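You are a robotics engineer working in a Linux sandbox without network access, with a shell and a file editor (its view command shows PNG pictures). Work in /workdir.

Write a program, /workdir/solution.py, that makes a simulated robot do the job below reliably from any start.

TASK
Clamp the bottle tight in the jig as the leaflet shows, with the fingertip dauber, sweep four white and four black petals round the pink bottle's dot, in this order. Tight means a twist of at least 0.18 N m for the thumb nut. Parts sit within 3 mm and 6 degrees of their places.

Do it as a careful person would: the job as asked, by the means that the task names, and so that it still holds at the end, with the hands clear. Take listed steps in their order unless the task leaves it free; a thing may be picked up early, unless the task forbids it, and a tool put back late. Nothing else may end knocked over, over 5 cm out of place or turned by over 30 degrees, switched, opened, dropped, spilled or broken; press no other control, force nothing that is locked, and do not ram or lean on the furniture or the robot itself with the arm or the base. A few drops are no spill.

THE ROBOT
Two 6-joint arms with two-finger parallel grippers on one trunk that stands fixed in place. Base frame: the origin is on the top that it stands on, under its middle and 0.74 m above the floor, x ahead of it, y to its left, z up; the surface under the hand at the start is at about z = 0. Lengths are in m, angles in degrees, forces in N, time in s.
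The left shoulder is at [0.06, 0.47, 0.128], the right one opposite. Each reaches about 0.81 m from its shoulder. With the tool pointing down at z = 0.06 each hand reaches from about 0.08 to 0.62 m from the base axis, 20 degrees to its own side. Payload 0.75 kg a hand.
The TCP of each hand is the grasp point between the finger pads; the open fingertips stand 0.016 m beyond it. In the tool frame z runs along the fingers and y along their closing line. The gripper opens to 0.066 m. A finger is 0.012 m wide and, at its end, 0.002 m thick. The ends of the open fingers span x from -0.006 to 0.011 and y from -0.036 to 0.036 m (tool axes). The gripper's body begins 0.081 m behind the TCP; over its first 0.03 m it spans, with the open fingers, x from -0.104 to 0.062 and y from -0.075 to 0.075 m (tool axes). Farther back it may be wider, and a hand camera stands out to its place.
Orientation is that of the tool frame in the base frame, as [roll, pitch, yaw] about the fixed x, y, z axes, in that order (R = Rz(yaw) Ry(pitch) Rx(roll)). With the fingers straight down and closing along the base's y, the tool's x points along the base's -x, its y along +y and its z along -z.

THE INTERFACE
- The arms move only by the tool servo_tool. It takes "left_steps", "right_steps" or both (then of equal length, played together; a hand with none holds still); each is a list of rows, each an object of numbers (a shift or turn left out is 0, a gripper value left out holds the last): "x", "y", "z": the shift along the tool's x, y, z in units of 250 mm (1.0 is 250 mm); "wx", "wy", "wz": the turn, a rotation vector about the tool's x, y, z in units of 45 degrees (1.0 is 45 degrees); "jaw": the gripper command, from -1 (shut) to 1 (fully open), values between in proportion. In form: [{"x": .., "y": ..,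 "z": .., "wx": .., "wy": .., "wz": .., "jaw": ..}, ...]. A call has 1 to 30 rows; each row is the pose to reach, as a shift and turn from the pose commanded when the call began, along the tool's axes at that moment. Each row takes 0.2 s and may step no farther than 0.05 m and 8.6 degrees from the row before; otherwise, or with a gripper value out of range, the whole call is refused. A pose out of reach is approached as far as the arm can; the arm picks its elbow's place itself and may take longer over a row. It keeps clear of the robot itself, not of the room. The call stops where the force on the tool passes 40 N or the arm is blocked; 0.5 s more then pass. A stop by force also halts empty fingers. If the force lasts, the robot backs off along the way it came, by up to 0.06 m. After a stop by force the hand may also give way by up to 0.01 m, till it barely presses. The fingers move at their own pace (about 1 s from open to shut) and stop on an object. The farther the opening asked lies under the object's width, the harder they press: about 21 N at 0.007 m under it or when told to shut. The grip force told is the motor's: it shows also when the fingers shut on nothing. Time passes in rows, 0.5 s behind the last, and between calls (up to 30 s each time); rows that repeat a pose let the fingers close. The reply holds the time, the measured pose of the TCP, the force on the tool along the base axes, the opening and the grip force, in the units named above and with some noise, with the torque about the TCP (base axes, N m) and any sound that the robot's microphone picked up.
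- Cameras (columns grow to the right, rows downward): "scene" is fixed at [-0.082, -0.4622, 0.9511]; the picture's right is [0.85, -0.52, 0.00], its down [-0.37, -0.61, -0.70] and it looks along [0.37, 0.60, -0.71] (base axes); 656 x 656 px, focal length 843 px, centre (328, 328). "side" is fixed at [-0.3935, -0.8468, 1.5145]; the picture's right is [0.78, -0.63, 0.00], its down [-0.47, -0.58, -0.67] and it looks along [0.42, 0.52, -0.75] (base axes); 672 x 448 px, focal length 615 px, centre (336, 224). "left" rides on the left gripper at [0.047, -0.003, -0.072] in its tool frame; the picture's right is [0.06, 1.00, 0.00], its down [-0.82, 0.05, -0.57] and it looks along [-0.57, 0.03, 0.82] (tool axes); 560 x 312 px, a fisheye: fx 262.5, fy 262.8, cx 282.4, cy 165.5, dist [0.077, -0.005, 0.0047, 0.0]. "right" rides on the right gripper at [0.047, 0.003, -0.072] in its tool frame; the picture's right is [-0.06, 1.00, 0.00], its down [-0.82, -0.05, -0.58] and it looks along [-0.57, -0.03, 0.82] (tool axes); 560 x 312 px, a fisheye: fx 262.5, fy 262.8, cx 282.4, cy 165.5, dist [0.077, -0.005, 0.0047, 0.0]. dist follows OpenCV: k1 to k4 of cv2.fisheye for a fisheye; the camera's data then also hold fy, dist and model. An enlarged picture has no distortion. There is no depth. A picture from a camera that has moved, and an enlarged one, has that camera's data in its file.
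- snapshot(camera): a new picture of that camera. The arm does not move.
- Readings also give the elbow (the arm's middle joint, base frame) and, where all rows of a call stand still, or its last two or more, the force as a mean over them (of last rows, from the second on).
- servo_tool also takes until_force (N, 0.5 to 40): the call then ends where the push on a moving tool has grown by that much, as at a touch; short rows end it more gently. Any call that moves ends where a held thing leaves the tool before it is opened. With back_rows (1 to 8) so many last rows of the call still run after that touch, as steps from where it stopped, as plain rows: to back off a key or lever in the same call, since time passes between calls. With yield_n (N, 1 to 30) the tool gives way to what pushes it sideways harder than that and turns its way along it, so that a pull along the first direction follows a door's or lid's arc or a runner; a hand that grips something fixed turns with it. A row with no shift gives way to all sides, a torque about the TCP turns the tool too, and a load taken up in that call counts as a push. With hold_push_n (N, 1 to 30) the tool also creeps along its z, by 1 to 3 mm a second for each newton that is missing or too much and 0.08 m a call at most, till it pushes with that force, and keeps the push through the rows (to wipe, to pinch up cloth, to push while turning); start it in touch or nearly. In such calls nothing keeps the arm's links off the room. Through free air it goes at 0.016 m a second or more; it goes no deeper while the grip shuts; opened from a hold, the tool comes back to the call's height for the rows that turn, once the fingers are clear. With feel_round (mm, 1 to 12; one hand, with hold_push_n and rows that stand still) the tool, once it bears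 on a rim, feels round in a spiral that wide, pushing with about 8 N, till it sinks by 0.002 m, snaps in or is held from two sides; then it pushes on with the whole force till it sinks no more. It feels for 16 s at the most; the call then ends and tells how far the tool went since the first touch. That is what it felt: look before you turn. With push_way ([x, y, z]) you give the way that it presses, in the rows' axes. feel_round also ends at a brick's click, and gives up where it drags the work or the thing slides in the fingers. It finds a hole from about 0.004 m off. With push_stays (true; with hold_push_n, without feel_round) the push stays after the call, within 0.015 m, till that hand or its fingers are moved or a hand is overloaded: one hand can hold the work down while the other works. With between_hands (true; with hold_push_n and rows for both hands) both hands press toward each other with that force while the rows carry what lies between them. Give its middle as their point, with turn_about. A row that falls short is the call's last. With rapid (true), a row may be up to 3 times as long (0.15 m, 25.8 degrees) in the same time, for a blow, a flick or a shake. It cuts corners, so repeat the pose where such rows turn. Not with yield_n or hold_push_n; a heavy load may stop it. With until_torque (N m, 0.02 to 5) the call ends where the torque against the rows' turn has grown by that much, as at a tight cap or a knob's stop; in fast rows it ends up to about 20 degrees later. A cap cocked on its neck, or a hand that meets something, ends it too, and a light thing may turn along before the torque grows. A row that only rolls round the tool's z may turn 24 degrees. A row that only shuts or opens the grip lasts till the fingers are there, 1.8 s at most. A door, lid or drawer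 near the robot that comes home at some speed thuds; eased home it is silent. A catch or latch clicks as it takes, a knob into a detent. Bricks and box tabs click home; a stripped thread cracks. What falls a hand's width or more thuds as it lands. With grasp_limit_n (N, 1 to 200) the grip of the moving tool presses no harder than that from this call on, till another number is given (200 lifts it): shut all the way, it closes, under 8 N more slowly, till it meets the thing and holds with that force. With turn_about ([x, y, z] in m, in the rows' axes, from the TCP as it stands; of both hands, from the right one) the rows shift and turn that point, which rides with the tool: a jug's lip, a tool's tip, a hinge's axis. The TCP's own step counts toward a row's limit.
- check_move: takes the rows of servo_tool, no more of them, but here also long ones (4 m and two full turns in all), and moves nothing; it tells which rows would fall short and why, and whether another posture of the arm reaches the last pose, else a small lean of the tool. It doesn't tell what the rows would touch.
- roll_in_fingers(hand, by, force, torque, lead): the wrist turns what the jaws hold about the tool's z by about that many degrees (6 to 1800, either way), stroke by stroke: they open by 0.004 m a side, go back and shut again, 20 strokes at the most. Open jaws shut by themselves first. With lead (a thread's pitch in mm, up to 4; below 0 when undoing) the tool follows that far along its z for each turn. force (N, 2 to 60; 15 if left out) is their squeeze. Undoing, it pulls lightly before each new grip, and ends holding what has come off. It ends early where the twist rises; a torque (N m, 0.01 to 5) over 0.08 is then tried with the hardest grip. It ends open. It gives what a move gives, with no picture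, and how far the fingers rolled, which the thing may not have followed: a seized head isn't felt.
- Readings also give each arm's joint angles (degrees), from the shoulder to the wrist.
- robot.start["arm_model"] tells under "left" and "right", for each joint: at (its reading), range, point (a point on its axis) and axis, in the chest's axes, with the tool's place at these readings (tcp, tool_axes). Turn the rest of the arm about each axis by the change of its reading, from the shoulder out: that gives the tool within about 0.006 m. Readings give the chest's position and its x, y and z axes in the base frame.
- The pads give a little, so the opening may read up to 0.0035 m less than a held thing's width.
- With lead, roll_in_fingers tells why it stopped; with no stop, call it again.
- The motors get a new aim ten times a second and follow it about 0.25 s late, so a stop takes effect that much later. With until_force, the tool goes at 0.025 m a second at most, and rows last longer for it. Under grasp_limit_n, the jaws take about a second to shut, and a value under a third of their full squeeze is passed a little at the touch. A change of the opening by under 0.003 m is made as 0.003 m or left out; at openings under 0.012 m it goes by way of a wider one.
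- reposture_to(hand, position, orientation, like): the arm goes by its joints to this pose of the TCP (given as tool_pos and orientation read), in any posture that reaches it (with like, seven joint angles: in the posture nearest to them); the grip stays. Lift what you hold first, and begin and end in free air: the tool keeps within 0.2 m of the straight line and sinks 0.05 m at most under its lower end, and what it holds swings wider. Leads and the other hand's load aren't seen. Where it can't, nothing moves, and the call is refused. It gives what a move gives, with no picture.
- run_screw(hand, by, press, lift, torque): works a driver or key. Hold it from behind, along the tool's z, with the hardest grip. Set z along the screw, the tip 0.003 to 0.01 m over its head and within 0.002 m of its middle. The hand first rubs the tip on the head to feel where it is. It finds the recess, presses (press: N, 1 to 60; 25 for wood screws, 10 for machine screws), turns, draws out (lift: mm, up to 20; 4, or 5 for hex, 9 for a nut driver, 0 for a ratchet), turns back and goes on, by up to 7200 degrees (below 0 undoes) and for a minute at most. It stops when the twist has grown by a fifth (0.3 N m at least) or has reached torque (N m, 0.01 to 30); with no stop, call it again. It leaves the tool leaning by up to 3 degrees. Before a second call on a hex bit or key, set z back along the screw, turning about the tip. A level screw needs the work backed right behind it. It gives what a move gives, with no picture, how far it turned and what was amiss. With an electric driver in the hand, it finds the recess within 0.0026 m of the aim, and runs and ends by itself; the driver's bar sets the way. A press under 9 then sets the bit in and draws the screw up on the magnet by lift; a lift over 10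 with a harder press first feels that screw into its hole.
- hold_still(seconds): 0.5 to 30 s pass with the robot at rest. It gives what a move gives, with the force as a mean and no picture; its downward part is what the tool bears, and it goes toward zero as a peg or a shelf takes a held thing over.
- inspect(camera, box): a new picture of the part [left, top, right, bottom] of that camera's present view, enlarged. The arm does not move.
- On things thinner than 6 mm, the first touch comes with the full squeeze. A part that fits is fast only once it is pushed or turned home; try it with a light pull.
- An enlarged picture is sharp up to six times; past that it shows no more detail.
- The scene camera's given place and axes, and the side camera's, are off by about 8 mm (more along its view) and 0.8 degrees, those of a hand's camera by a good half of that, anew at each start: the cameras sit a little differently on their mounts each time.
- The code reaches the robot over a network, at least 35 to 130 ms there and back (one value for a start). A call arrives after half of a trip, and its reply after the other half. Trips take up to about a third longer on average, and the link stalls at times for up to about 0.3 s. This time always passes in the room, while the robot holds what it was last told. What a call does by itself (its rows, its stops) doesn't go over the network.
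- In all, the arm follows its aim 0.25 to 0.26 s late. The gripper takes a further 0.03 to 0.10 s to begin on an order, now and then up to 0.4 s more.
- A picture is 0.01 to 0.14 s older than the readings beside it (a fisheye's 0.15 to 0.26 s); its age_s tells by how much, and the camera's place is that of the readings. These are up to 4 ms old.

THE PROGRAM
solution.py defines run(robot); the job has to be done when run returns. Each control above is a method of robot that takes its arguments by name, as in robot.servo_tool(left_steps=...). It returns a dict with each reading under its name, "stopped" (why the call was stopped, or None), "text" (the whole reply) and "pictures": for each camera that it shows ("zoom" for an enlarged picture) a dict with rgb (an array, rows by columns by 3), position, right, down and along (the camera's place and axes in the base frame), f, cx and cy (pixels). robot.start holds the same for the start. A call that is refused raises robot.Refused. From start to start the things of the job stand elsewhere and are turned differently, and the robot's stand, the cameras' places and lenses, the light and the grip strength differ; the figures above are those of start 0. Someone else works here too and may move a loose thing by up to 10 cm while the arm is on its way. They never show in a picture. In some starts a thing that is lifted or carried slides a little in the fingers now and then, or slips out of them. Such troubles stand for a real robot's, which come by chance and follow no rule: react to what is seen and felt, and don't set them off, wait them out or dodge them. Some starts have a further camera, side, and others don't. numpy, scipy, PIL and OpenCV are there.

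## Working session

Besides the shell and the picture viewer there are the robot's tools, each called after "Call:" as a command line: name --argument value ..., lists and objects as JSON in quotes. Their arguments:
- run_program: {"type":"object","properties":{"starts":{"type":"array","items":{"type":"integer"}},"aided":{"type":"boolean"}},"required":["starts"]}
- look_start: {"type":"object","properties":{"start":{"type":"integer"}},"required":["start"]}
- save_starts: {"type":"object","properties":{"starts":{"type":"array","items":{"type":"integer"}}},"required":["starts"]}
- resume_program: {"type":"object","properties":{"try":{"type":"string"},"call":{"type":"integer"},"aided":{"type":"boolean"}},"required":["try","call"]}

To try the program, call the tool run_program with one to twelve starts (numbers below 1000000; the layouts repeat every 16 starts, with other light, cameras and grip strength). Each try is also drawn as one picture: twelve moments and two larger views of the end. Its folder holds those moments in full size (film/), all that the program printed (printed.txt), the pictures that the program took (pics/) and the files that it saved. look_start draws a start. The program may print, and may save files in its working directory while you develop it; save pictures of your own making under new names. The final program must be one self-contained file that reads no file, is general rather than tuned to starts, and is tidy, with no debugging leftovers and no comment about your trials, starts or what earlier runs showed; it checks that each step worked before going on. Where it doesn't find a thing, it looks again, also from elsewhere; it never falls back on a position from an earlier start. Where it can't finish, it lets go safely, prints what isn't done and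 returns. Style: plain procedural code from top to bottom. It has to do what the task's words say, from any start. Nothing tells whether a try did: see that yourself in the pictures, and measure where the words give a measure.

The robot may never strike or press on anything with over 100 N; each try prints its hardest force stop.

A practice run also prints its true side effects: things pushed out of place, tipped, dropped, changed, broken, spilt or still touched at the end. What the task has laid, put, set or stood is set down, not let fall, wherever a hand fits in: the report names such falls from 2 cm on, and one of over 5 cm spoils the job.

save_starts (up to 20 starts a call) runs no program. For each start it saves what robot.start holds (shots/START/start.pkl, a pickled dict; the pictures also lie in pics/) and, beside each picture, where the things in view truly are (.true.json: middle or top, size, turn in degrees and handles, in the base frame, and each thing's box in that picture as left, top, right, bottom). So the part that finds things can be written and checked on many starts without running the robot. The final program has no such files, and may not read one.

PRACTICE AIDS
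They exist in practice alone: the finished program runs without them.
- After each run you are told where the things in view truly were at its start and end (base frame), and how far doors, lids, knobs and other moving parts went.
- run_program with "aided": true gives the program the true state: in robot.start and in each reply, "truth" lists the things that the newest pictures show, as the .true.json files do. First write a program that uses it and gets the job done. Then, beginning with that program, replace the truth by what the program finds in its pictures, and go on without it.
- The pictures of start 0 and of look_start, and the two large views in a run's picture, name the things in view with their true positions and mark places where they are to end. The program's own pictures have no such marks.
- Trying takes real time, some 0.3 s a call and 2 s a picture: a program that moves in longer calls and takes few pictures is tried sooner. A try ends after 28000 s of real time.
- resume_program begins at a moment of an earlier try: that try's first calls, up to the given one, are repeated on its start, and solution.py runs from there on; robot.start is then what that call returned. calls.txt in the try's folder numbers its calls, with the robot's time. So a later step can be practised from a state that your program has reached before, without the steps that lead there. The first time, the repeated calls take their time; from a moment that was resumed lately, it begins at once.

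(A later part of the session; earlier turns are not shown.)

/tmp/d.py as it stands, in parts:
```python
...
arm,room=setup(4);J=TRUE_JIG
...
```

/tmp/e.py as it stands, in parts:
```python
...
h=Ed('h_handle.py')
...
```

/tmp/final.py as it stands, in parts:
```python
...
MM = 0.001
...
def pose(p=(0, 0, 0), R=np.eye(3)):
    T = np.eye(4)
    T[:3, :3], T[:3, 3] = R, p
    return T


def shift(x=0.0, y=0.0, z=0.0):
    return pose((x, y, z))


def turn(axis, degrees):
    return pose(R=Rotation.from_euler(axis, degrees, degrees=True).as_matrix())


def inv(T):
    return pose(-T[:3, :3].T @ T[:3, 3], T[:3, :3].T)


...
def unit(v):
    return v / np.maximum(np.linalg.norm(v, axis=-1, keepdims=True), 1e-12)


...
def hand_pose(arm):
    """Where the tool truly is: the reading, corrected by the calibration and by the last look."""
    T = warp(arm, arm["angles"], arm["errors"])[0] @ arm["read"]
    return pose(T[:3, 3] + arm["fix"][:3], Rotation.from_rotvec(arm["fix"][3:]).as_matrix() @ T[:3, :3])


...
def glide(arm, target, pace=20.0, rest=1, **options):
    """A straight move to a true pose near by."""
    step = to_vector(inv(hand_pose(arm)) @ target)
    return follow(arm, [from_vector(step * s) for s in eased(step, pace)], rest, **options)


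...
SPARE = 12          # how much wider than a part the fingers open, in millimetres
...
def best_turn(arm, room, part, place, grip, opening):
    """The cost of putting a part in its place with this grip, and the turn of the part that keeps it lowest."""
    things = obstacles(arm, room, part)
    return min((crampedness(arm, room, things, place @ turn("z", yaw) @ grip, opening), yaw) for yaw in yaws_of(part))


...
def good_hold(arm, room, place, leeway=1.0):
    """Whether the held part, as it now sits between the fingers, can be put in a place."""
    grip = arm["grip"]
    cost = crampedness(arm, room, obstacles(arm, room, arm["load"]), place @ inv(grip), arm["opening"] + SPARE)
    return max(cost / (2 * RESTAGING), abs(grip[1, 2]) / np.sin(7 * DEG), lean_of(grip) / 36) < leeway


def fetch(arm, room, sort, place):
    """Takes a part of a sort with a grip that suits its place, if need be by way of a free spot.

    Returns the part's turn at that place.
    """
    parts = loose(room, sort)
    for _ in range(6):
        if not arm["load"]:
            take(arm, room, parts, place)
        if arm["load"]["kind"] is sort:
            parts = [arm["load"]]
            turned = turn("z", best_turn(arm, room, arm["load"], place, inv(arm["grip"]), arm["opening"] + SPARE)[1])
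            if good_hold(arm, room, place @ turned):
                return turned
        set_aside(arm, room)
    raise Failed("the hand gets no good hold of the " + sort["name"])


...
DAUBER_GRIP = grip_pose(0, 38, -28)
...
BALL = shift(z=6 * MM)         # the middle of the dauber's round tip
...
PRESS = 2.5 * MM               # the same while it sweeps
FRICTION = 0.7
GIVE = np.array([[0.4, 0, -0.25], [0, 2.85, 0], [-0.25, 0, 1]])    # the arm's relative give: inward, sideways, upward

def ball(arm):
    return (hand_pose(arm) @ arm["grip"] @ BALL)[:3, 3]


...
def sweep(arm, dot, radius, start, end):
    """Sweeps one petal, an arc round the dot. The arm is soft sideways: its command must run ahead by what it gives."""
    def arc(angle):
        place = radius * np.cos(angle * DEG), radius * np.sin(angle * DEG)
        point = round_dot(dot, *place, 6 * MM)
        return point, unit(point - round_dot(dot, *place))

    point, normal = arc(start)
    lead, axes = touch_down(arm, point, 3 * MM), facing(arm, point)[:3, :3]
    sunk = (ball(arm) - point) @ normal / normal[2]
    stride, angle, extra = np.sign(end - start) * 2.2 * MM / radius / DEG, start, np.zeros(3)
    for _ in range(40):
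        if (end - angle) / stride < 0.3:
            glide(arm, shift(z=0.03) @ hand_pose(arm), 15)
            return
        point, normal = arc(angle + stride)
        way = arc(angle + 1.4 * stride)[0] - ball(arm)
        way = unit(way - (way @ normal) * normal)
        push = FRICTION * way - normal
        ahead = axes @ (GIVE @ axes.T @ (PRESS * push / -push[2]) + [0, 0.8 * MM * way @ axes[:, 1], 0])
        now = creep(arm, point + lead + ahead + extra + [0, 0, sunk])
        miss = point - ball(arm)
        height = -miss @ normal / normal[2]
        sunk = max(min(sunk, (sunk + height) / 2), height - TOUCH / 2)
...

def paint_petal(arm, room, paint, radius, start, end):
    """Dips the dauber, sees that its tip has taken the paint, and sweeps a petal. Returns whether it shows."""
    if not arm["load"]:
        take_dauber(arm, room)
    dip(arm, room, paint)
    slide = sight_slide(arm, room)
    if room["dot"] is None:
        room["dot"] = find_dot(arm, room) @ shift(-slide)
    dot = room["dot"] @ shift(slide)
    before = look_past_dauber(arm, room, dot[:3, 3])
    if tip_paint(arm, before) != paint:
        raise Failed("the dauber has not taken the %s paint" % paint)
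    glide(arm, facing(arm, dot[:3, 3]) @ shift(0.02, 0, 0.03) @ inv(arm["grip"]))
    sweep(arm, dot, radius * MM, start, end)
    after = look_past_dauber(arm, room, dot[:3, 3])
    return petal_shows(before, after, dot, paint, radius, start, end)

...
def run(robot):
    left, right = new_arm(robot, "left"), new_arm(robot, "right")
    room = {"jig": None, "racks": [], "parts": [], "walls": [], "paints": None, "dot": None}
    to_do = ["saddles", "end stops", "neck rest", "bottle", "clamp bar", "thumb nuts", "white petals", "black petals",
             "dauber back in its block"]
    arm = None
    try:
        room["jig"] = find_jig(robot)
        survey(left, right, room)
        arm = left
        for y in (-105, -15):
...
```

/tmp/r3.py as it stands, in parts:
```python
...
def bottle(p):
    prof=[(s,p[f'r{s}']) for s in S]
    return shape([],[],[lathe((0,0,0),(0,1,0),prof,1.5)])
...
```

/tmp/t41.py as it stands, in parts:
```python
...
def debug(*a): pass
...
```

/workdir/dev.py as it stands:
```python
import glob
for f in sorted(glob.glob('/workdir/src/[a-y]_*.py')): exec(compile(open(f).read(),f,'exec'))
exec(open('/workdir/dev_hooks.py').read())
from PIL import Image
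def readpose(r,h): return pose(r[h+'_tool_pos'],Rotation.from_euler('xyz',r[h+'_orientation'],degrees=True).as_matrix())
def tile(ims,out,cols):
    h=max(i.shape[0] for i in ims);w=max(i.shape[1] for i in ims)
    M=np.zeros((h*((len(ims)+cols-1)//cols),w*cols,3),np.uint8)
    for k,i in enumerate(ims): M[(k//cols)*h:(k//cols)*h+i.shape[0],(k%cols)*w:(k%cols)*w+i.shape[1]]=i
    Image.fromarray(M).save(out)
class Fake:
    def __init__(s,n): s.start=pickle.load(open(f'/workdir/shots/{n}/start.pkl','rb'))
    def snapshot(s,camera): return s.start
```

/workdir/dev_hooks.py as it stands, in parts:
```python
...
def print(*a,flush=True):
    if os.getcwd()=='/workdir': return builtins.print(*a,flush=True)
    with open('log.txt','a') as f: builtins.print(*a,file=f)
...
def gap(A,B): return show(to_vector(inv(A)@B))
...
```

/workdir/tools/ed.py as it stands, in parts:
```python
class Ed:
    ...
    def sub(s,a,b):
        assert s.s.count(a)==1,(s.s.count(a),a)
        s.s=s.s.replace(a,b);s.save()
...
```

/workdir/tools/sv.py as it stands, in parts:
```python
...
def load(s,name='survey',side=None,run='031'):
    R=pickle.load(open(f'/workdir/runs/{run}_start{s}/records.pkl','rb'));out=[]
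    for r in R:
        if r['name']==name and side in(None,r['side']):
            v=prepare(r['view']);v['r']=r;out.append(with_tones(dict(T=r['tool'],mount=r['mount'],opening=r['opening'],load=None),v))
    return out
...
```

View /tmp/m.png

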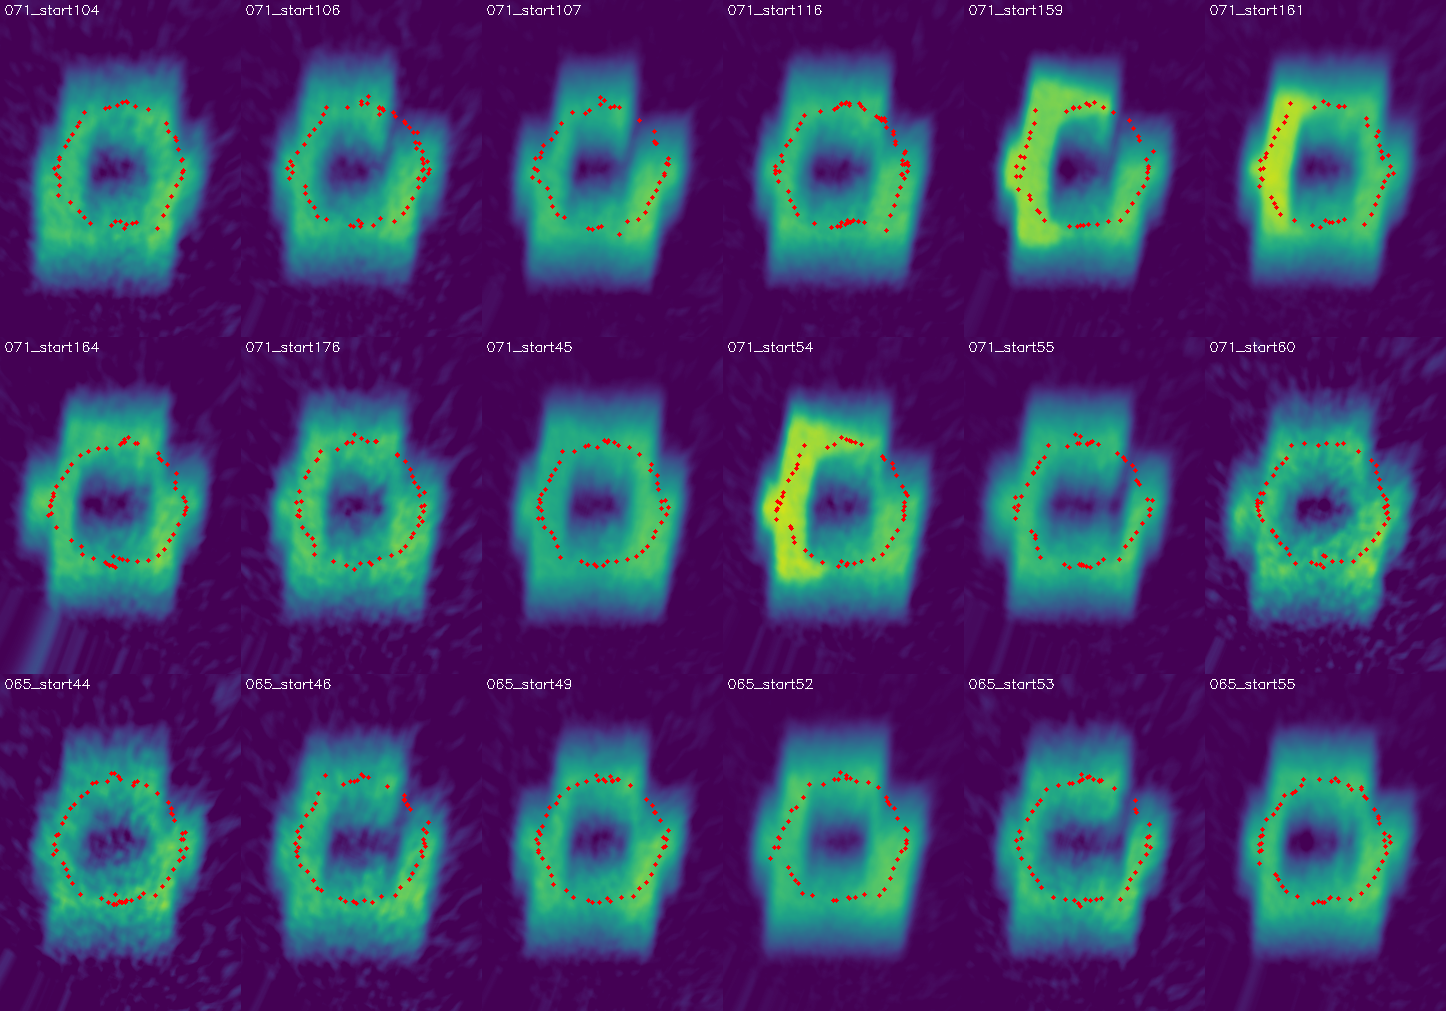

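```bash
cd /workdir && cat > /tmp/t42.py <<'EOF'
import pickle,numpy as np,sys
from scipy.optimize import least_squares
np.set_printoptions(precision=1,suppress=True,linewidth=200)
out=pickle.load(open('/tmp/w.pkl','rb'))
AC=np.arange(-30,30.1,.25);AL=np.arange(-42,42.1,.25)
ROWS=(-15.4,0.2,15.8)
def extents(ch,a):
    p=ch[abs(AL-a)<1].mean(0);on=AC[p>0.065]
    return on.min(),on.max()
def dense(P):
    pts=[]
    for p in P:
        xy=np.c_[p[:,0]*np.cos(np.radians(p[:,1])),p[:,0]*np.sin(np.radians(p[:,1]))]
        pts+= [np.linspace(u,v,6) for u,v in zip(xy,xy[1:])]
    return np.concatenate(pts)
def pred(pts,off,d,a):
    q=pts+off;h=d*d-(q[:,0]-a)**2;ok=h>0
    if not ok.any(): return 0,0
    return (q[ok,1]-np.sqrt(h[ok])).min(),(q[ok,1]+np.sqrt(h[ok])).max()
data=[]
for d,b,a,P,_ in out:
    ch=(b-a)[...,1];ch-=np.median(ch[[0,1,2,-1,-2,-3]])
    data.append((d,dense(P),np.array([extents(ch,r) for r in ROWS]).ravel()))
for dab in (4,4.5,5,5.5,6):
    res=[];offs=[]
    for d,pts,e in data:
        r=least_squares(lambda o:np.array([pred(pts,o,dab,a) for a in ROWS]).ravel()-e,[-1,0],diff_step=None,x_scale=1,loss='soft_l1')
        res.append(r.fun);offs.append(r.x)
    print(dab,'rms %.2f'%np.sqrt(np.mean(np.square(res))),'mean res',np.mean(res,0),'off',np.mean(offs,0),'sd',np.std(offs,0))
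    if dab==5:
        for (d,_,e),o,r in zip(data,offs,res): print('   ',d,e,o,r)
EOF
python3 /tmp/t41.py runs/071_start* runs/065_start* >/dev/null; python3 /tmp/t42.py
```

```text
4 rms 2.56 mean res [ 3.1 -4.   1.  -0.5  1.1 -1.8] off [-0.6  0.7] sd [0.7 0.5]
4.5 rms 2.00 mean res [ 2.3 -3.   0.5  0.   0.8 -1.3] off [-0.9  0.8] sd [0.7 0.4]
5 rms 1.51 mean res [ 1.5 -2.   0.1  0.5  0.6 -1. ] off [-1.3  0.9] sd [0.8 0.4]
    runs/071_start104 [-15.   21.  -20.8  21.  -14.2  14.2] [-0.1  0.2] [ 0.4 -7.8  0.1  0.4  0.7 -0.5]
    runs/071_start106 [-14.2  18.5 -20.5  21.5  -7.8  15. ] [-2.8  1.6] [ 0.  -0.8  0.7  2.6 -0.1 -1.2]
    runs/071_start107 [-14.5  18.2 -20.8  21.   -7.8  11.2] [-2.4  1. ] [ 0.1 -1.2  0.   1.5  0.1 -0.3]
    runs/071_start116 [-17.5  18.  -20.5  21.  -11.2  14.8] [-1.3  0.7] [ 1.7 -1.7 -0.   1.5 -0.  -1.3]
    runs/071_start159 [-14.5  18.  -20.8  21.2  -8.   15. ] [-3.   1.1] [-0.3 -0.5 -0.5  0.8  0.4  0.2]
    runs/071_start161 [-14.8  17.8 -21.   20.8 -15.   14.5] [-0.3  0.4] [-0.1 -2.6 -0.2  0.8  1.6 -0.2]
    runs/071_start164 [-14.5  17.8 -20.8  24.  -11.2  14.5] [-0.9  1.6] [ 1.5 -2.4  1.  -0.2  0.1 -0.6]
    runs/071_start176 [-16.8  19.  -20.   22.  -10.5  15.2] [-1.3  1. ] [ 3.3 -1.7  0.2 -0.   0.3 -0.8]
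    runs/071_start45 [-17.   18.5 -20.   21.5 -13.8  15.2] [-0.6  0.8] [ 3.7 -2.7 -0.6  0.1  1.9 -0.5]
    runs/071_start54 [-17.5  18.5 -20.5  21.5 -11.   15.2] [-1.9  0.4] [ 2.9 -3.  -0.1  0.1  1.2 -1.1]
    runs/071_start55 [-13.8  18.5 -20.   24.2 -10.5  15.2] [-0.8  1.8] [ 1.6 -1.  -0.4 -0.3  0.5  0.1]
    runs/071_start60 [-14.8  17.8 -20.8  24.  -11.2  14.2] [-1.7  0.9] [ 1.1 -2.6  1.3 -1.2  1.1 -0.7]
    runs/065_start44 [-14.   17.8 -20.5  21.2 -11.2  14.2] [-0.9  0.9] [ 0.5 -1.8  0.2  0.8  0.5 -2. ]
    runs/065_start45 [-16.8  18.8 -19.8  22.  -13.5  15.5] [-0.5  0.5] [ 2.6 -1.5 -0.9  0.3  1.6 -0.6]
    runs/065_start46 [-17.2  19.  -20.2  21.5 -11.   15. ] [-1.6  0.6] [ 3.1 -3.  -0.6  0.2  1.  -0.5]
    runs/065_start49 [-14.   18.5 -20.2  21.5 -10.8  11.8] [-1.8  0.9] [ 0.2 -1.4 -0.4  0.4  0.9 -0. ]
    runs/065_start52 [-16.5  19.  -20.   22.  -10.5  15.8] [-1.9  1.4] [ 2.7 -2.4  0.4  0.3  0.2 -2.2]
    runs/065_start53 [-14.   18.  -20.5  21.2 -10.8  15. ] [-0.9  1.2] [ 0.4 -2.3  0.2  1.7  0.2 -0.9]
    runs/065_start55 [-15.   17.5 -21.   20.5 -12.   14. ] [-1.7  0.5] [ 0.4 -2.1  0.4  1.1  0.4 -3.4]
    runs/065_start56 [-14.2  18.5 -20.5  21.8 -11.   15.8] [-0.9  1.2] [ 1.4 -0.9  1.4  0.4 -0.5 -2. ]
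    runs/065_start57 [-17.5  15.2 -20.5  21.5 -10.8  15. ] [-1.5  0.5] [ 2.  -0.1 -0.4  0.   0.3 -1. ]
    runs/065_start58 [-17.   18.5 -20.2  21.5 -14.2  15.2] [-0.2  0.4] [ 3.5 -2.8 -0.1  0.1  1.7 -1.8]
    runs/065_start59 [-17.8  14.8 -21.   21.  -11.2  14.5] [-1.   0.2] [ 1.2 -0.5  0.2 -0.1 -0.  -0.4]
5.5 rms 1.19 mean res [ 0.7 -1.2 -0.3  1.   0.3 -0.5] off [-1.7  0.9] sd [0.8 0.5]
6 rms 1.16 mean res [-0.1 -0.2 -0.8  1.4  0.1 -0.2] off [-2.1  0.9] sd [0.9 0.5]
```

```bash
cd /workdir && cat >> /tmp/t42.py <<'EOF'
import re
print()
rows=[]
for d,pts,e in data:
    r=least_squares(lambda o:np.array([pred(pts,o,5.6,a) for a in ROWS]).ravel()-e,[-1,0],loss='soft_l1')
    blks=[b for b in open(d+'/log.txt').read().split('=====')[1:] if 'paint_petal white' in b[:40]]
    h=[np.mean([float(x) for x in re.findall(r'  r [\d.]+ a -?\d+ h (-?[\d.]+)',b)][:4]) for b in blks if '  r ' in b]
    sl=[float(x) for b in blks for x in re.findall(r'SLIDE (\S+)',b)]
    print(d[5:],r.x,'h',np.array(h),'slide',np.array(sl));rows.append([*r.x,np.mean(h),sl[0]-np.mean(sl)])
rows=np.array(rows);np.set_printoptions(precision=2);print(np.corrcoef(rows.T),rows.mean(0),rows.std(0))
EOF
python3 /tmp/t42.py | tail -31; python3 - <<'EOF'
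import os
os.chdir('/workdir')
exec(open('dev.py').read())
R=[r for r in pickle.load(open('runs/071_start106/records.pkl','rb')) if r['name']=='w']
for r in R[:4]:
    cam=(r['tool']@r['mount'])[:3,3];tip=(r['tool']@r['grip']@BALL)[:3,3]
    print('ray',unit(tip-cam),np.linalg.norm(tip-cam),'to dot',unit(r['dot'][:3,3]-cam),gap(inv(DAUBER_GRIP),r['grip']))
EOF
```

```text
    runs/065_start59 [-17.8  14.8 -21.   21.  -11.2  14.5] [-1.   0.2] [ 1.2 -0.5  0.2 -0.1 -0.  -0.4]
5.5 rms 1.19 mean res [ 0.7 -1.2 -0.3  1.   0.3 -0.5] off [-1.7  0.9] sd [0.8 0.5]
6 rms 1.16 mean res [-0.1 -0.2 -0.8  1.4  0.1 -0.2] off [-2.1  0.9] sd [0.9 0.5]

071_start104 [-1.   0.4] h [ 0.1 -0.7 -0.3  0.2] slide [-3.1 -3.3 -1.1 -1.3]
071_start106 [-3.3  1.7] h [-2.  -3.2 -2.1 -1.8 -1.7] slide [-3.  -3.8 -1.9 -2.1 -3.1]
071_start107 [-3.   1.1] h [-0.6 -1.1 -1.1 -0.6] slide [-1.6 -2.1 -0.7 -0.8]
071_start116 [-1.9  0.8] h [-0.2 -0.8 -0.1  0.7  0.5] slide [-0.4 -1.1 -0.6 -0.4 -0.4]
071_start159 [-3.6  1. ] h [-1.7 -2.  -2.  -1.6] slide [-2.6 -2.7 -2.1 -2.1]
071_start161 [-0.5  0.5] h [-0.1 -1.1 -0.5  0.2] slide [-1.4 -2.1 -1.2 -1. ]
071_start164 [-1.7  1.7] h [ 0.4 -0.4 -0.7  0.4] slide [-1.1 -2.  -0.7 -0.4]
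071_start176 [-1.9  1. ] h [-0.2 -0.5 -0.1  0.4] slide [-0.6 -0.9 -0.3  0.2]
071_start45 [-1.2  0.6] h [ 0.4 -0.5 -0.2  0.3] slide [-2.  -2.2 -1.5 -1.1]
071_start54 [-2.3  0.4] h [-0.1 -0.7 -0.5  0.1] slide [-0.2 -0.5 -0.   0.4]
071_start55 [-1.6  1.6] h [ 0.2 -1.  -0.5  0.1] slide [ 0.2 -0.1  0.5  0.8]
071_start60 [-2.  1.] h [-0.2 -0.7 -0.3 -0.1] slide [-2.4 -3.  -1.2 -0.8]
065_start44 [-1.1  1.4] h [ 0.2 -0.7 -0.7  0.1] slide [-1.4 -1.1 -0.4 -0.3]
065_start45 [-1.1  0.3] h [-0.3 -0.6 -0.5  0.6] slide [-0.5 -0.5  0.1  0.4]
065_start46 [-2.2  0.5] h [-0.6 -1.1 -0.8 -0.2] slide [-1.4 -1.7 -1.1 -0.6]
065_start49 [-2.3  1. ] h [-0.4 -0.8 -0.6  0. ] slide [-0.2 -0.5  0.3  0.3]
065_start52 [-2.5  1.5] h [-0.2 -0.8 -1.  -0.1] slide [-0.  -0.2 -0.1  0. ]
065_start53 [-1.3  1.5] h [-0.6 -1.1 -1.2 -0.2] slide [-0.3 -0.5 -0.1  0.3]
065_start55 [-1.   1.1] h [-0.3 -0.9 -0.3  0.6] slide [1.4 0.1 0.7 0.8]
065_start56 [-1.5  1.2] h [ 0.3 -0.6 -0.5 -0.3] slide [-0.6 -0.7 -0.1  0.3]
065_start57 [-1.7  0.3] h [ 0.3 -0.6 -0.4  0.6] slide [0.4 0.3 0.9 1.4]
065_start58 [0.1 0.3] h [ 0.2 -0.6 -0.3  0.5] slide [-0.1 -0.3  0.2  0.4]
065_start59 [-1.6  0.1] h [ 0.1 -1.  -0.7 -0.3] slide [-0.3 -0.3 -0.1  0.5]
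[[ 1.   -0.34  0.72  0.01]
 [-0.34  1.   -0.35  0.17]
 [ 0.72 -0.35  1.    0.02]
 [ 0.01  0.17  0.02  1.  ]] [-1.74  0.92 -0.45 -0.2 ] [0.85 0.49 0.53 0.29]
ray [ 0.25  0.64 -0.73] 0.12626960468209178 to dot [ 0.03  0.65 -0.76] [-4.75  0.37 -2.64  0.19  2.42 -0.19]
ray [ 0.24  0.62 -0.74] 0.126477606368384 to dot [ 0.03  0.66 -0.75] [-4.94  0.38 -2.77  0.19  2.67 -0.2 ]
ray [ 0.26  0.64 -0.72] 0.12628150808778624 to dot [ 0.05  0.64 -0.77] [-4.68  0.29 -2.71  0.1   2.34 -0.19]
ray [ 0.25  0.63 -0.74] 0.1260235825029123 to dot [ 0.04  0.65 -0.76] [-4.01  0.36 -2.89  0.18  1.39 -0.19]
```

```bash
cd /workdir && python3 - <<'EOF'
import sys
sys.path.insert(0,'tools')
from ed import Ed
e = Ed('j_paint.py')
e.sub('''FRICTION = 0.7
''','''SHORT = 1.4 * MM               # how far the bearing tip falls short of its reckoned place, toward the arm's foot
FRICTION = 0.7
''')
e.sub('''    """Sweeps one petal, an arc round the dot. The arm is soft sideways: its command must run ahead by what it gives."""''',
'''    """Sweeps one petal, an arc round the dot. The arm is soft sideways: its command must run ahead by what it gives.

    Returns how much higher than reckoned the tip met the bottle.
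    """''')
e.sub('''    sunk = (ball(arm) - point) @ normal / normal[2]
''','''    met = sunk = (ball(arm) - point) @ normal / normal[2]
''')
e.sub('''            glide(arm, shift(z=0.03) @ hand_pose(arm), 15)
            return
''','''            glide(arm, shift(z=0.03) @ hand_pose(arm), 15)
            return met
''')
e.sub('''def paint_petal(''','''def allowance(arm, touches):
    """A shift of the tip's aim. The camera is unsure of the tip's distance; the heights of earlier touches make up for that."""
    sight = ball(arm) - (hand_pose(arm) @ arm["mount"])[:3, 3]
    height = np.mean(touches) if touches else 0.0
    return pose((SHORT * unit(sight * [1, 1, 0]) + sight * height / sight[2]) * [1, 1, 0])


def paint_petal(''')
e.sub('''    sweep(arm, dot, radius * MM, start, end)
''','''    debug("allowance", allowance(arm, room["touches"])[:3, 3] / MM)
    room["touches"].append(sweep(arm, allowance(arm, room["touches"]) @ dot, radius * MM, start, end))
''')
e = Ed('k_main.py')
e.sub('''"paints": None, "dot": None}''','''"paints": None, "dot": None, "touches": []}''')
e = Ed('h_handle.py')
e.sub('''            turned = turn("z", best_turn(arm, room, arm["load"], place, inv(arm["grip"]), arm["opening"] + SPARE)[1])
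            if good_hold(arm, room, place @ turned):
                return turned''','''            _, yaw = best_turn(arm, room, arm["load"], place, inv(arm["grip"]), arm["opening"] + SPARE)
            if good_hold(arm, room, place @ turn("z", yaw)):
                return turn("z", yaw)''')
EOF
cat src/a_geom.py; ./build.sh tools/common.py; python3 tools/strip.py /tmp/final.py | grep -v shadows; awk 'length>128{print FILENAME": "FNR": "length}' /tmp/final.py; rm -rf /tmp/src_074; cp -r src /tmp/src_074
```

```text
from functools import cache
from heapq import heappop, heappush
from itertools import product

import cv2
import numpy as np
from scipy.ndimage import grey_opening, median_filter
from scipy.optimize import least_squares
from scipy.spatial import ConvexHull
from scipy.spatial.transform import Rotation

MM = 0.001
DEG = np.pi / 180


# ---------------------------------------------------------------- poses (4 x 4 matrices)

def pose(p=(0, 0, 0), R=np.eye(3)):
    T = np.eye(4)
    T[:3, :3], T[:3, 3] = R, p
    return T


def shift(x=0.0, y=0.0, z=0.0):
    return pose((x, y, z))


def turn(axis, degrees):
    return pose(R=Rotation.from_euler(axis, degrees, degrees=True).as_matrix())


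def inv(T):
    return pose(-T[:3, :3].T @ T[:3, 3], T[:3, :3].T)


def carry(T, points):
    return np.asarray(points) @ T[:3, :3].T + T[:3, 3]


def from_vector(v):
    return pose(v[:3], Rotation.from_rotvec(v[3:]).as_matrix())


def to_vector(T):
    return np.r_[T[:3, 3], Rotation.from_matrix(T[:3, :3]).as_rotvec()]


def unit(v):
    return v / np.maximum(np.linalg.norm(v, axis=-1, keepdims=True), 1e-12)


def heading(T):
    return np.arctan2(T[1, 0], T[0, 0]) / DEG


def lean_of(T):
    """The angle between a frame's z and straight down."""
    return np.arccos(np.clip(-T[2, 2], -1, 1)) / DEG


def wrap(degrees):
    return (degrees + 180) % 360 - 180


def spread(mm, degrees):
    """Six standard deviations of a pose, from millimetres and degrees (one figure or three each)."""
    return np.r_[np.ones(3) * mm * MM, np.ones(3) * degrees * DEG]

2324 lines; longest 139 over 130: 8
/tmp/final.py: 974: 133
/tmp/final.py: 1031: 129
/tmp/final.py: 1064: 132
/tmp/final.py: 1237: 136
/tmp/final.py: 1398: 132
/tmp/final.py: 1441: 136
/tmp/final.py: 1450: 130
/tmp/final.py: 1566: 133
/tmp/final.py: 1570: 133
/tmp/final.py: 2127: 139
```

```bash
cd /workdir && awk 'length>125{print FNR": "$0}' /tmp/final.py; cat src/b_shapes.py
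```

```text
514:         return agreement(view, edge_maps(view, slack), inv(camera) @ tries, edges) - 0.002 * ((away @ precision) * away).sum(1)
800:     hand = (own if cargo is None else np.concatenate([own, cargo])) @ true[:, :3, :3].transpose(0, 2, 1) + true[:, None, :3, 3]
974:     guesses = [placed(arm["load"]["shape"], TIPS @ turn("y", swivel) @ inv(TIPS) @ arm["grip"], mm, degrees, inv(arm["grip"]) @ TIPS)
985:     """Finds a part near where it was last seen: tilted as it was or, with askew, perhaps not. Returns whether it is there."""
1031:     maps = sum(edge_maps({"image": image}, 1) * shown for image, shown in laid_out) / (sum(shown for _, shown in laid_out) + 0.3)
1064:         tool = pose(tool[:3, 3]) @ turn("z", bearing) @ turn("y", rng.uniform(-15, 10)) @ turn("z", -bearing) @ pose(R=tool[:3, :3])
1132:         return image * np.clip(cv2.morphologyEx(view["tones"][..., 0], cv2.MORPH_BLACKHAT, np.ones((71, 71))) / 0.15 - 1, 0, 1)
1156:     solids.append(solid([(x, y, z) for x, z in ((70, -10), (70, 90), (0, 400), (-300, -10), (-300, 400)) for y in (-70, 70)]))
1216:     """The merit and the pose of a part near a spot: its present one, or a posture whose edges and colour suit the views better.
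1229:         agreeing = sum(len(seen) * (agreement(view, strengths, inv(view["camera"]) @ tries, seen[::1 + len(seen) // 60]) - 0.45)
1237:         seeds = np.array([climb(spot @ turn("z", yaw), np.diag(spread(np.array([size / 6, size / 6, rise]), np.array([0, 0, 17])) ** 2),
1388:                 cost = awkwardness(lying @ grip, width + SPARE) + best_posture(sort, grip, width + SPARE)[0] + sight + 6 - depth
1398:             cramped = max(crampedness(arm, room, things, part["pose"] @ grip @ shift(z=back), width + SPARE) for back in (0, -0.03))
1441:     others = [other for other in obstacles(arm, room, *parts) if "kind" in other and other["kind"]["grips"] and not other.get("fitted")]
1450:     """Brings the open hand over one of these parts, or one in their way. Returns it, the grip and the width that it closes on."""
1468:         if points[:, 2].min() > (0.02 if arm["load"] else 0.11) and distance_to(obstacles(arm, room), points[None])[0] > 0.006:
1566:     cloud = np.concatenate([carry(posture, sort["skin"])] + [carry(T, hand_skin(opening)[::6]) for T in (tool, posture @ next_grip)])
1570:         cost = sum(crampedness(arm, room, things, spots[k] @ T, opening) for T in (tool, tool @ shift(z=-0.06), posture @ next_grip))
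1750:     path = [laid(jig, 20 - 11 * s ** 1.5) @ grip_pose(*pinch, pitch + (18 - pitch) * s, CORNER) for s in np.linspace(0, 1, 20)]
1836:     """Opens the fingers round a nut on its stud, turns the wrist back to this angle well over the bar, and takes hold again."""
1998:     return carry(dot, np.stack([along + 0 * angle, (BODY + above) * np.sin(angle), (BODY + above) * np.cos(angle) - BODY], -1))
2124:     """The dot's frame, from the darkest spot on the bottle within reach (along, across) of a guess; None if there is none."""
2127:     dark = (cv2.GaussianBlur(light, (0, 0), 14) - cv2.GaussianBlur(light, (0, 0), 4)) * (cv2.erode(np.uint8(shown), np.ones((25, 25))) > 0)
2174:     """A shift of the tip's aim. The camera is unsure of the tip's distance; the heights of earlier touches make up for that."""

# ---------------------------------------------------------------- shapes (built from millimetres)

def stroke(a, b, pitch=2.0):
    """Points along a straight edge, each with the edge's direction."""
    a, b = np.array(a, float), np.array(b, float)
    length = np.linalg.norm(b - a)
    trim = min(1.0 / length, 0.3)
    s = np.linspace(trim, 1 - trim, max(1, int(length / pitch)))[:, None]
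    return np.c_[(a + s * (b - a)) * MM, np.tile((b - a) / length, (len(s), 1))]


def polygon(corners, pitch=2.0):
    return np.concatenate([stroke(a, b, pitch) for a, b in zip(corners, np.roll(corners, -1, 0))])


def rectangle(y, width, depth, z, pitch=2.0):
    return polygon([(a * width / 2, y + b * depth / 2, z) for a, b in ((1, 1), (-1, 1), (-1, -1), (1, -1))], pitch)


def ring(x, y, z, radius, count=24):
    a = np.arange(count) * 2 * np.pi / count
    return np.c_[np.c_[x + radius * np.cos(a), y + radius * np.sin(a), z + 0 * a] * MM, -np.sin(a), np.cos(a), 0 * a]


def plate_edges(profile, thickness, smooth=()):
    """Edges of an upright plate with this (x, z) profile; smooth corners have no edge across."""
    half = thickness / 2
    faces = [polygon([(x, y, z) for x, z in profile]) for y in (half, -half)]
    return faces + [stroke((x, -half, z), (x, half, z), 1.0) for k, (x, z) in enumerate(profile) if k not in smooth]


def solid(points, grow=-0.25):
    """The points' convex hull: its face planes, moved outward by grow, and its corners."""
    hull = ConvexHull(np.array(points, float))
    planes = np.unique(np.round(hull.equations, 5), axis=0)
    return {"planes": np.c_[planes[:, :3], (planes[:, 3] - grow) * MM], "corners": hull.points[hull.vertices] * MM}


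def block(xs, ys, zs, grow=-0.25):
    return solid([(x, y, z) for x in xs for y in ys for z in zs], grow)


def slab(profile, thickness):
    return solid([(x, y, z) for x, z in profile for y in (thickness / 2, -thickness / 2)])


def turned(origin, axis, profile, grow=-0.4):
    """The convex solid of a (length, radius) profile turned round an axis."""
    u = np.array([0, 1.0, 0])
    v = np.cross(axis, u)
    return solid([np.array(origin) + s * np.array(axis) + r * (u * np.cos(a) + v * np.sin(a))
                  for s, r in profile for a in np.arange(12) * np.pi / 6], grow)


def lathe(origin, axis, profile, pitch=2.0):
    """Samples of a (length, radius) profile, from which a round part's contour is worked out."""
    lengths, radii = np.array(profile, float).T
    s = np.arange(lengths[0] + 0.5, lengths[-1], pitch)
    slope = np.interp(s + 0.5, lengths, radii) - np.interp(s - 0.5, lengths, radii)
    return np.array(origin) * MM, np.array(axis, float), s * MM, np.interp(s, lengths, radii) * MM, slope


def shape(edges, solids, lathes=(), tint=None):
    return {"edges": np.concatenate([np.zeros((0, 6))] + list(edges)), "solids": solids, "lathes": lathes, "tint": tint}


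def skin(solids, pitch):
    """Points spread over the surface of solids, about pitch millimetres apart."""
    points = []
    for body in solids:
        for a, b, c in body["corners"][ConvexHull(body["corners"]).simplices]:
            count = int(max(np.linalg.norm(side) for side in (a - b, b - c, c - a)) / (pitch * MM)) + 2
            u, v = np.triu_indices(count)
            points.append(a + np.outer(u, b - a) / (count - 1) + np.outer(count - 1 - v, c - a) / (count - 1))
    points = np.concatenate([body["corners"] for body in solids] + points)
    return points[np.unique(np.round(points / (0.8 * pitch * MM)), axis=0, return_index=True)[1]]


# ---------------------------------------------------------------- the things of the job

PLATE, SLOT_FLOOR = 18.0, 6.0        # heights in the jig, whose y runs toward the bottle's neck
SHANK_TOP, STUD_TOP = 102.0, 123.0   # a stud's shank fits the parts' holes closely, its threaded end loosely
RACK_FLOOR = 4.0                     # the height at which parts stand in their rack
# A tint is a set of weights for the logarithms of red, green and blue, and the least sum that counts.
TEAL, RED = ((-1, 0.5, 0.5), 0.08), ((1, -1, 0), 0.42)
YELLOW, PINK = ((0.3, 0.7, -1), 0.58), ((0.3, -1, 0.7), 0.0)
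STUDS = ((36, 90), (-36, 90))
SLOTS = ((-105, 81), (-15, 81), (-154, 51), (154, 51))
BOTTLE_PROFILE = ((-145, 22), (-142, 28), (-137, 31.3), (-130, 33.4), (-120, 35.1), (-100, 35.8), (-15, 35.8),
                  (-5, 35.4), (5, 33.6), (15, 30.1), (25, 26.3), (35, 23.3), (45, 21.5), (70, 19.3), (100, 16.4),
                  (117, 13.8), (145, 13.3))


def jig_shape():
    edges = [rectangle(0, 110, 350, PLATE, 4), rectangle(0, 110, 350, 0, 8)]
    edges += [rectangle(y, length, 13, PLATE) for y, length in SLOTS] + [ring(x, y, STUD_TOP, 3, 12) for x, y in STUDS]
    studs = [turned((x, y, 0), (0, 0, 1), ((PLATE, 4), (STUD_TOP - 1, 4))) for x, y in STUDS]
    return shape(edges, [block((-55, 55), (-175, 175), (0, PLATE))] + studs,
                 [lathe((x, y, 0), (0, 0, 1), ((PLATE + 4, 4), (STUD_TOP - 2, 4))) for x, y in STUDS])


def saddle_shape():
    profile = [(-40, 0), (40, 0), (40, 45.5), (30, 45.5), (0, 15.5), (-30, 45.5), (-40, 45.5)]
    halves = [slab([(-side, 0), (40 * side, 0), (40 * side, 45.5), (30 * side, 45.5), (-side, 14.5)], 12)
              for side in (1, -1)]
    return shape(plate_edges(profile, 11.8), halves, tint=TEAL)


def stop_shape():
    arc = [(14 + 11 * np.cos(a), 67 + 11 * np.sin(a)) for a in np.linspace(0, np.pi / 2, 4)]
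    profile = [(-25, 0), (25, 0)] + arc + [(-x, z) for x, z in arc[::-1]]
    corners = [lathe((x, 0, 67), (0, 1, 0), ((-5.5, 11), (5.5, 11)), 0.7) for x in (14, -14)]
    return shape(plate_edges(profile, 11.8, smooth=range(2, 10)), [slab(profile, 12)], corners, RED)


def rest_shape():
    profile = [(-48, 0), (48, 0), (48, 74), (20, 74), (20, 35.7), (-20, 35.7), (-20, 74), (-48, 74)]
    posts = [block((20 * side, 48 * side), (-10, 10), (0, 74)) for side in (1, -1)]
    return shape(plate_edges(profile, 19.8) + [ring(x, 0, 74, 4.8, 16) for x, _ in STUDS],
                 posts + [block((-22, 22), (-10, 10), (0, 35.7))])


def bar_shape():
    profile = [(-48, 0), (48, 0), (48, 14), (-48, 14)]
    return shape(plate_edges(profile, 19.8) + [ring(x, 0, 14, 4.8, 16) for x, _ in STUDS], [slab(profile, 20)],
                 tint=YELLOW)


def nut_shape():
    """A black disc on a brass boss."""
    disc, boss = ((5.5, 13.7), (16, 13.7), (17, 13.3)), ((0, 7.2), (5.5, 7.2))
    rings = ((17, 13.3, 36), (17, 4.2, 16), (5.5, 13.7, 36), (0, 7.2, 20), (0, 4.2, 16))
    return shape([ring(0, 0, *each) for each in rings], [turned((0, 0, 0), (0, 0, 1), profile) for profile in (disc, boss)],
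                 [lathe((0, 0, 0), (0, 0, 1), profile[:2], 1.0) for profile in (disc, boss)])


def bottle_shape():
    """The bottle lies with its middle at the origin and its neck toward -x."""
    pieces = [turned((0, 0, 0), (-1, 0, 0), BOTTLE_PROFILE[a:b], -0.8) for a, b in ((0, 10), (9, 12), (11, 17))]
    ends = [ring(0, 0, -s, r, 24)[:, [2, 0, 1, 5, 3, 4]] for s, r in ((-145, 22), (144, 12))]
    return shape(ends, pieces, [lathe((0, 0, 0), (-1, 0, 0), BOTTLE_PROFILE[:-1])], PINK)


def rack_shape():
    slots = ((-75, 83), (-25, 53), (25, 83), (75, 53))
    return shape([rectangle(0, 100, 200, 14, 3)] + [rectangle(y, length, 15, 14) for y, length in slots],
                 [block((-50, 50), (-100, 100), (0, 14))])


def dauber_shape():
    """The dauber stands on its tip."""
    foam = [(6 - 6 * np.cos(a), 6 * np.sin(a)) for a in np.linspace(0.05, np.pi / 2, 8)] + [(12, 6)]
    profiles = (foam, ((12, 8), (89, 8), (92, 6)))
    return shape([ring(0, 0, 12, 8, 36)], [turned((0, 0, 0), (0, 0, 1), profile, -0.25) for profile in profiles],
                 [lathe((0, 0, 0), (0, 0, 1), profile, 1.0) for profile in profiles])


def handle_shape():
    """What shows of the dauber above its block."""
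    profile = ((32, 8), (89, 8), (92, 6))
    return shape([ring(0, 0, 92, 6.5)], [turned((0, 0, 0), (0, 0, 1), profile)], [lathe((0, 0, 0), (0, 0, 1), profile)])


def holder_shape():
    uprights = [stroke((x, y, 0), (x, y, 34)) for x in (22.5, -22.5) for y in (22.5, -22.5)]
    return shape([rectangle(0, 45, 45, 34), rectangle(0, 45, 45, 0), ring(0, 0, 34, 9.1)] + uprights,
                 [block((-22.5, 22.5), (-22.5, 22.5), (0, 34))])


def kind(name, shape_of_part, colour, grips=(), height=0.0, falls=(), holds=()):
    """A sort of part.

    colour gives the ranges of its lightness, redness and yellowness, as logarithms and beside the table's wood.
    A grip is a place (x, z) on the part for the fingertips, the turn of their closing line from the
    part's y, and the width that they close on. height is that of the part's origin over the table.
    falls are the turns in which it may come to rest when it drops, the nearest to upright first, and holds are
    the grips for standing it up again: a place (x, z), the part's axis along the closing line, and the width.
    """
    points = skin(shape_of_part["solids"], 8)
    middle = pose(-(points.min(0) + points.max(0)) / 2)
    postures = [shift(z=-carry(fall @ middle, points)[:, 2].min()) @ fall @ middle for fall in falls]
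    return {"name": name, "shape": shape_of_part, "skin": points, "colour": colour, "grips": grips, "holds": holds,
            "postures": [shift(z=height * MM)] + postures}


def has_fallen(part):
    return lean_of(part["pose"]) < 160


ON_END, FLAT = turn("y", -90), turn("x", 90)
ANY = (-9, 9)
WOOD, PAPER = (ANY, (-0.07, 0.25), (-0.12, 0.2)), ((-0.45, 9), (-0.26, -0.07), (-0.31, -0.13))
WHITE, BLACK = ((0.15, 9), (-0.3, -0.07), (-0.4, -0.15)), ((-9, -0.8), (-0.3, -0.08), (-0.4, -0.17))
SADDLE = kind("saddle", saddle_shape(), (ANY, (-9, -0.3), (-9, -0.13)), ((24, 25, 0, 12), (32, 33, 0, 12), (-24, 25, 0, 12)),
              falls=(ON_END, FLAT), holds=((35, 23, "z", 46), (24, 22, "y", 12)))
STOP = kind("end stop", stop_shape(), (ANY, (0.32, 9), ANY), ((4, 42, 0, 12), (4, 60, 0, 12)),
            falls=(ON_END, FLAT), holds=((0, 48, "x", 50), (0, 48, "y", 12)))
REST = kind("neck rest", rest_shape(), ((-9, -0.25), (-0.08, 0.22), (-0.24, 0.12)),
            ((0, 26, 0, 20), (34, 60, 0, 20), (34, 60, 90, 28), (34, 60, -90, 28)),
            falls=(ON_END, FLAT), holds=((34, 58, "x", 28), (34, 50, "y", 20)))
BOTTLE = kind("bottle", bottle_shape(), ((-0.4, 9), (-0.13, 0.1), (-9, -0.29)), height=40)
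BAR = kind("clamp bar", bar_shape(), (ANY, (-0.2, 0.2), (0.22, 9)), [(x, z, 0, 20) for x in (10, -10) for z in (5, 8)],
           falls=(ON_END, FLAT), holds=((20, 7, "z", 14), (20, 7, "y", 20)))
NUT = kind("thumb nut", nut_shape(), ((-9, -0.2), (-0.27, -0.07), (-0.4, -0.14)), ((1, 6, 0, 28),),
           falls=[turn("y", -tilt) for tilt in (47, 90)], holds=((0, 10.5, "y", 28),))
HANDLE = kind("dauber", handle_shape(), (ANY, (-9, -0.22), (-0.08, 9)), height=4)
DAUBER = kind("dauber", dauber_shape(), HANDLE["colour"], height=4)
HOLDER = kind("dauber's block", holder_shape(), WOOD)
```

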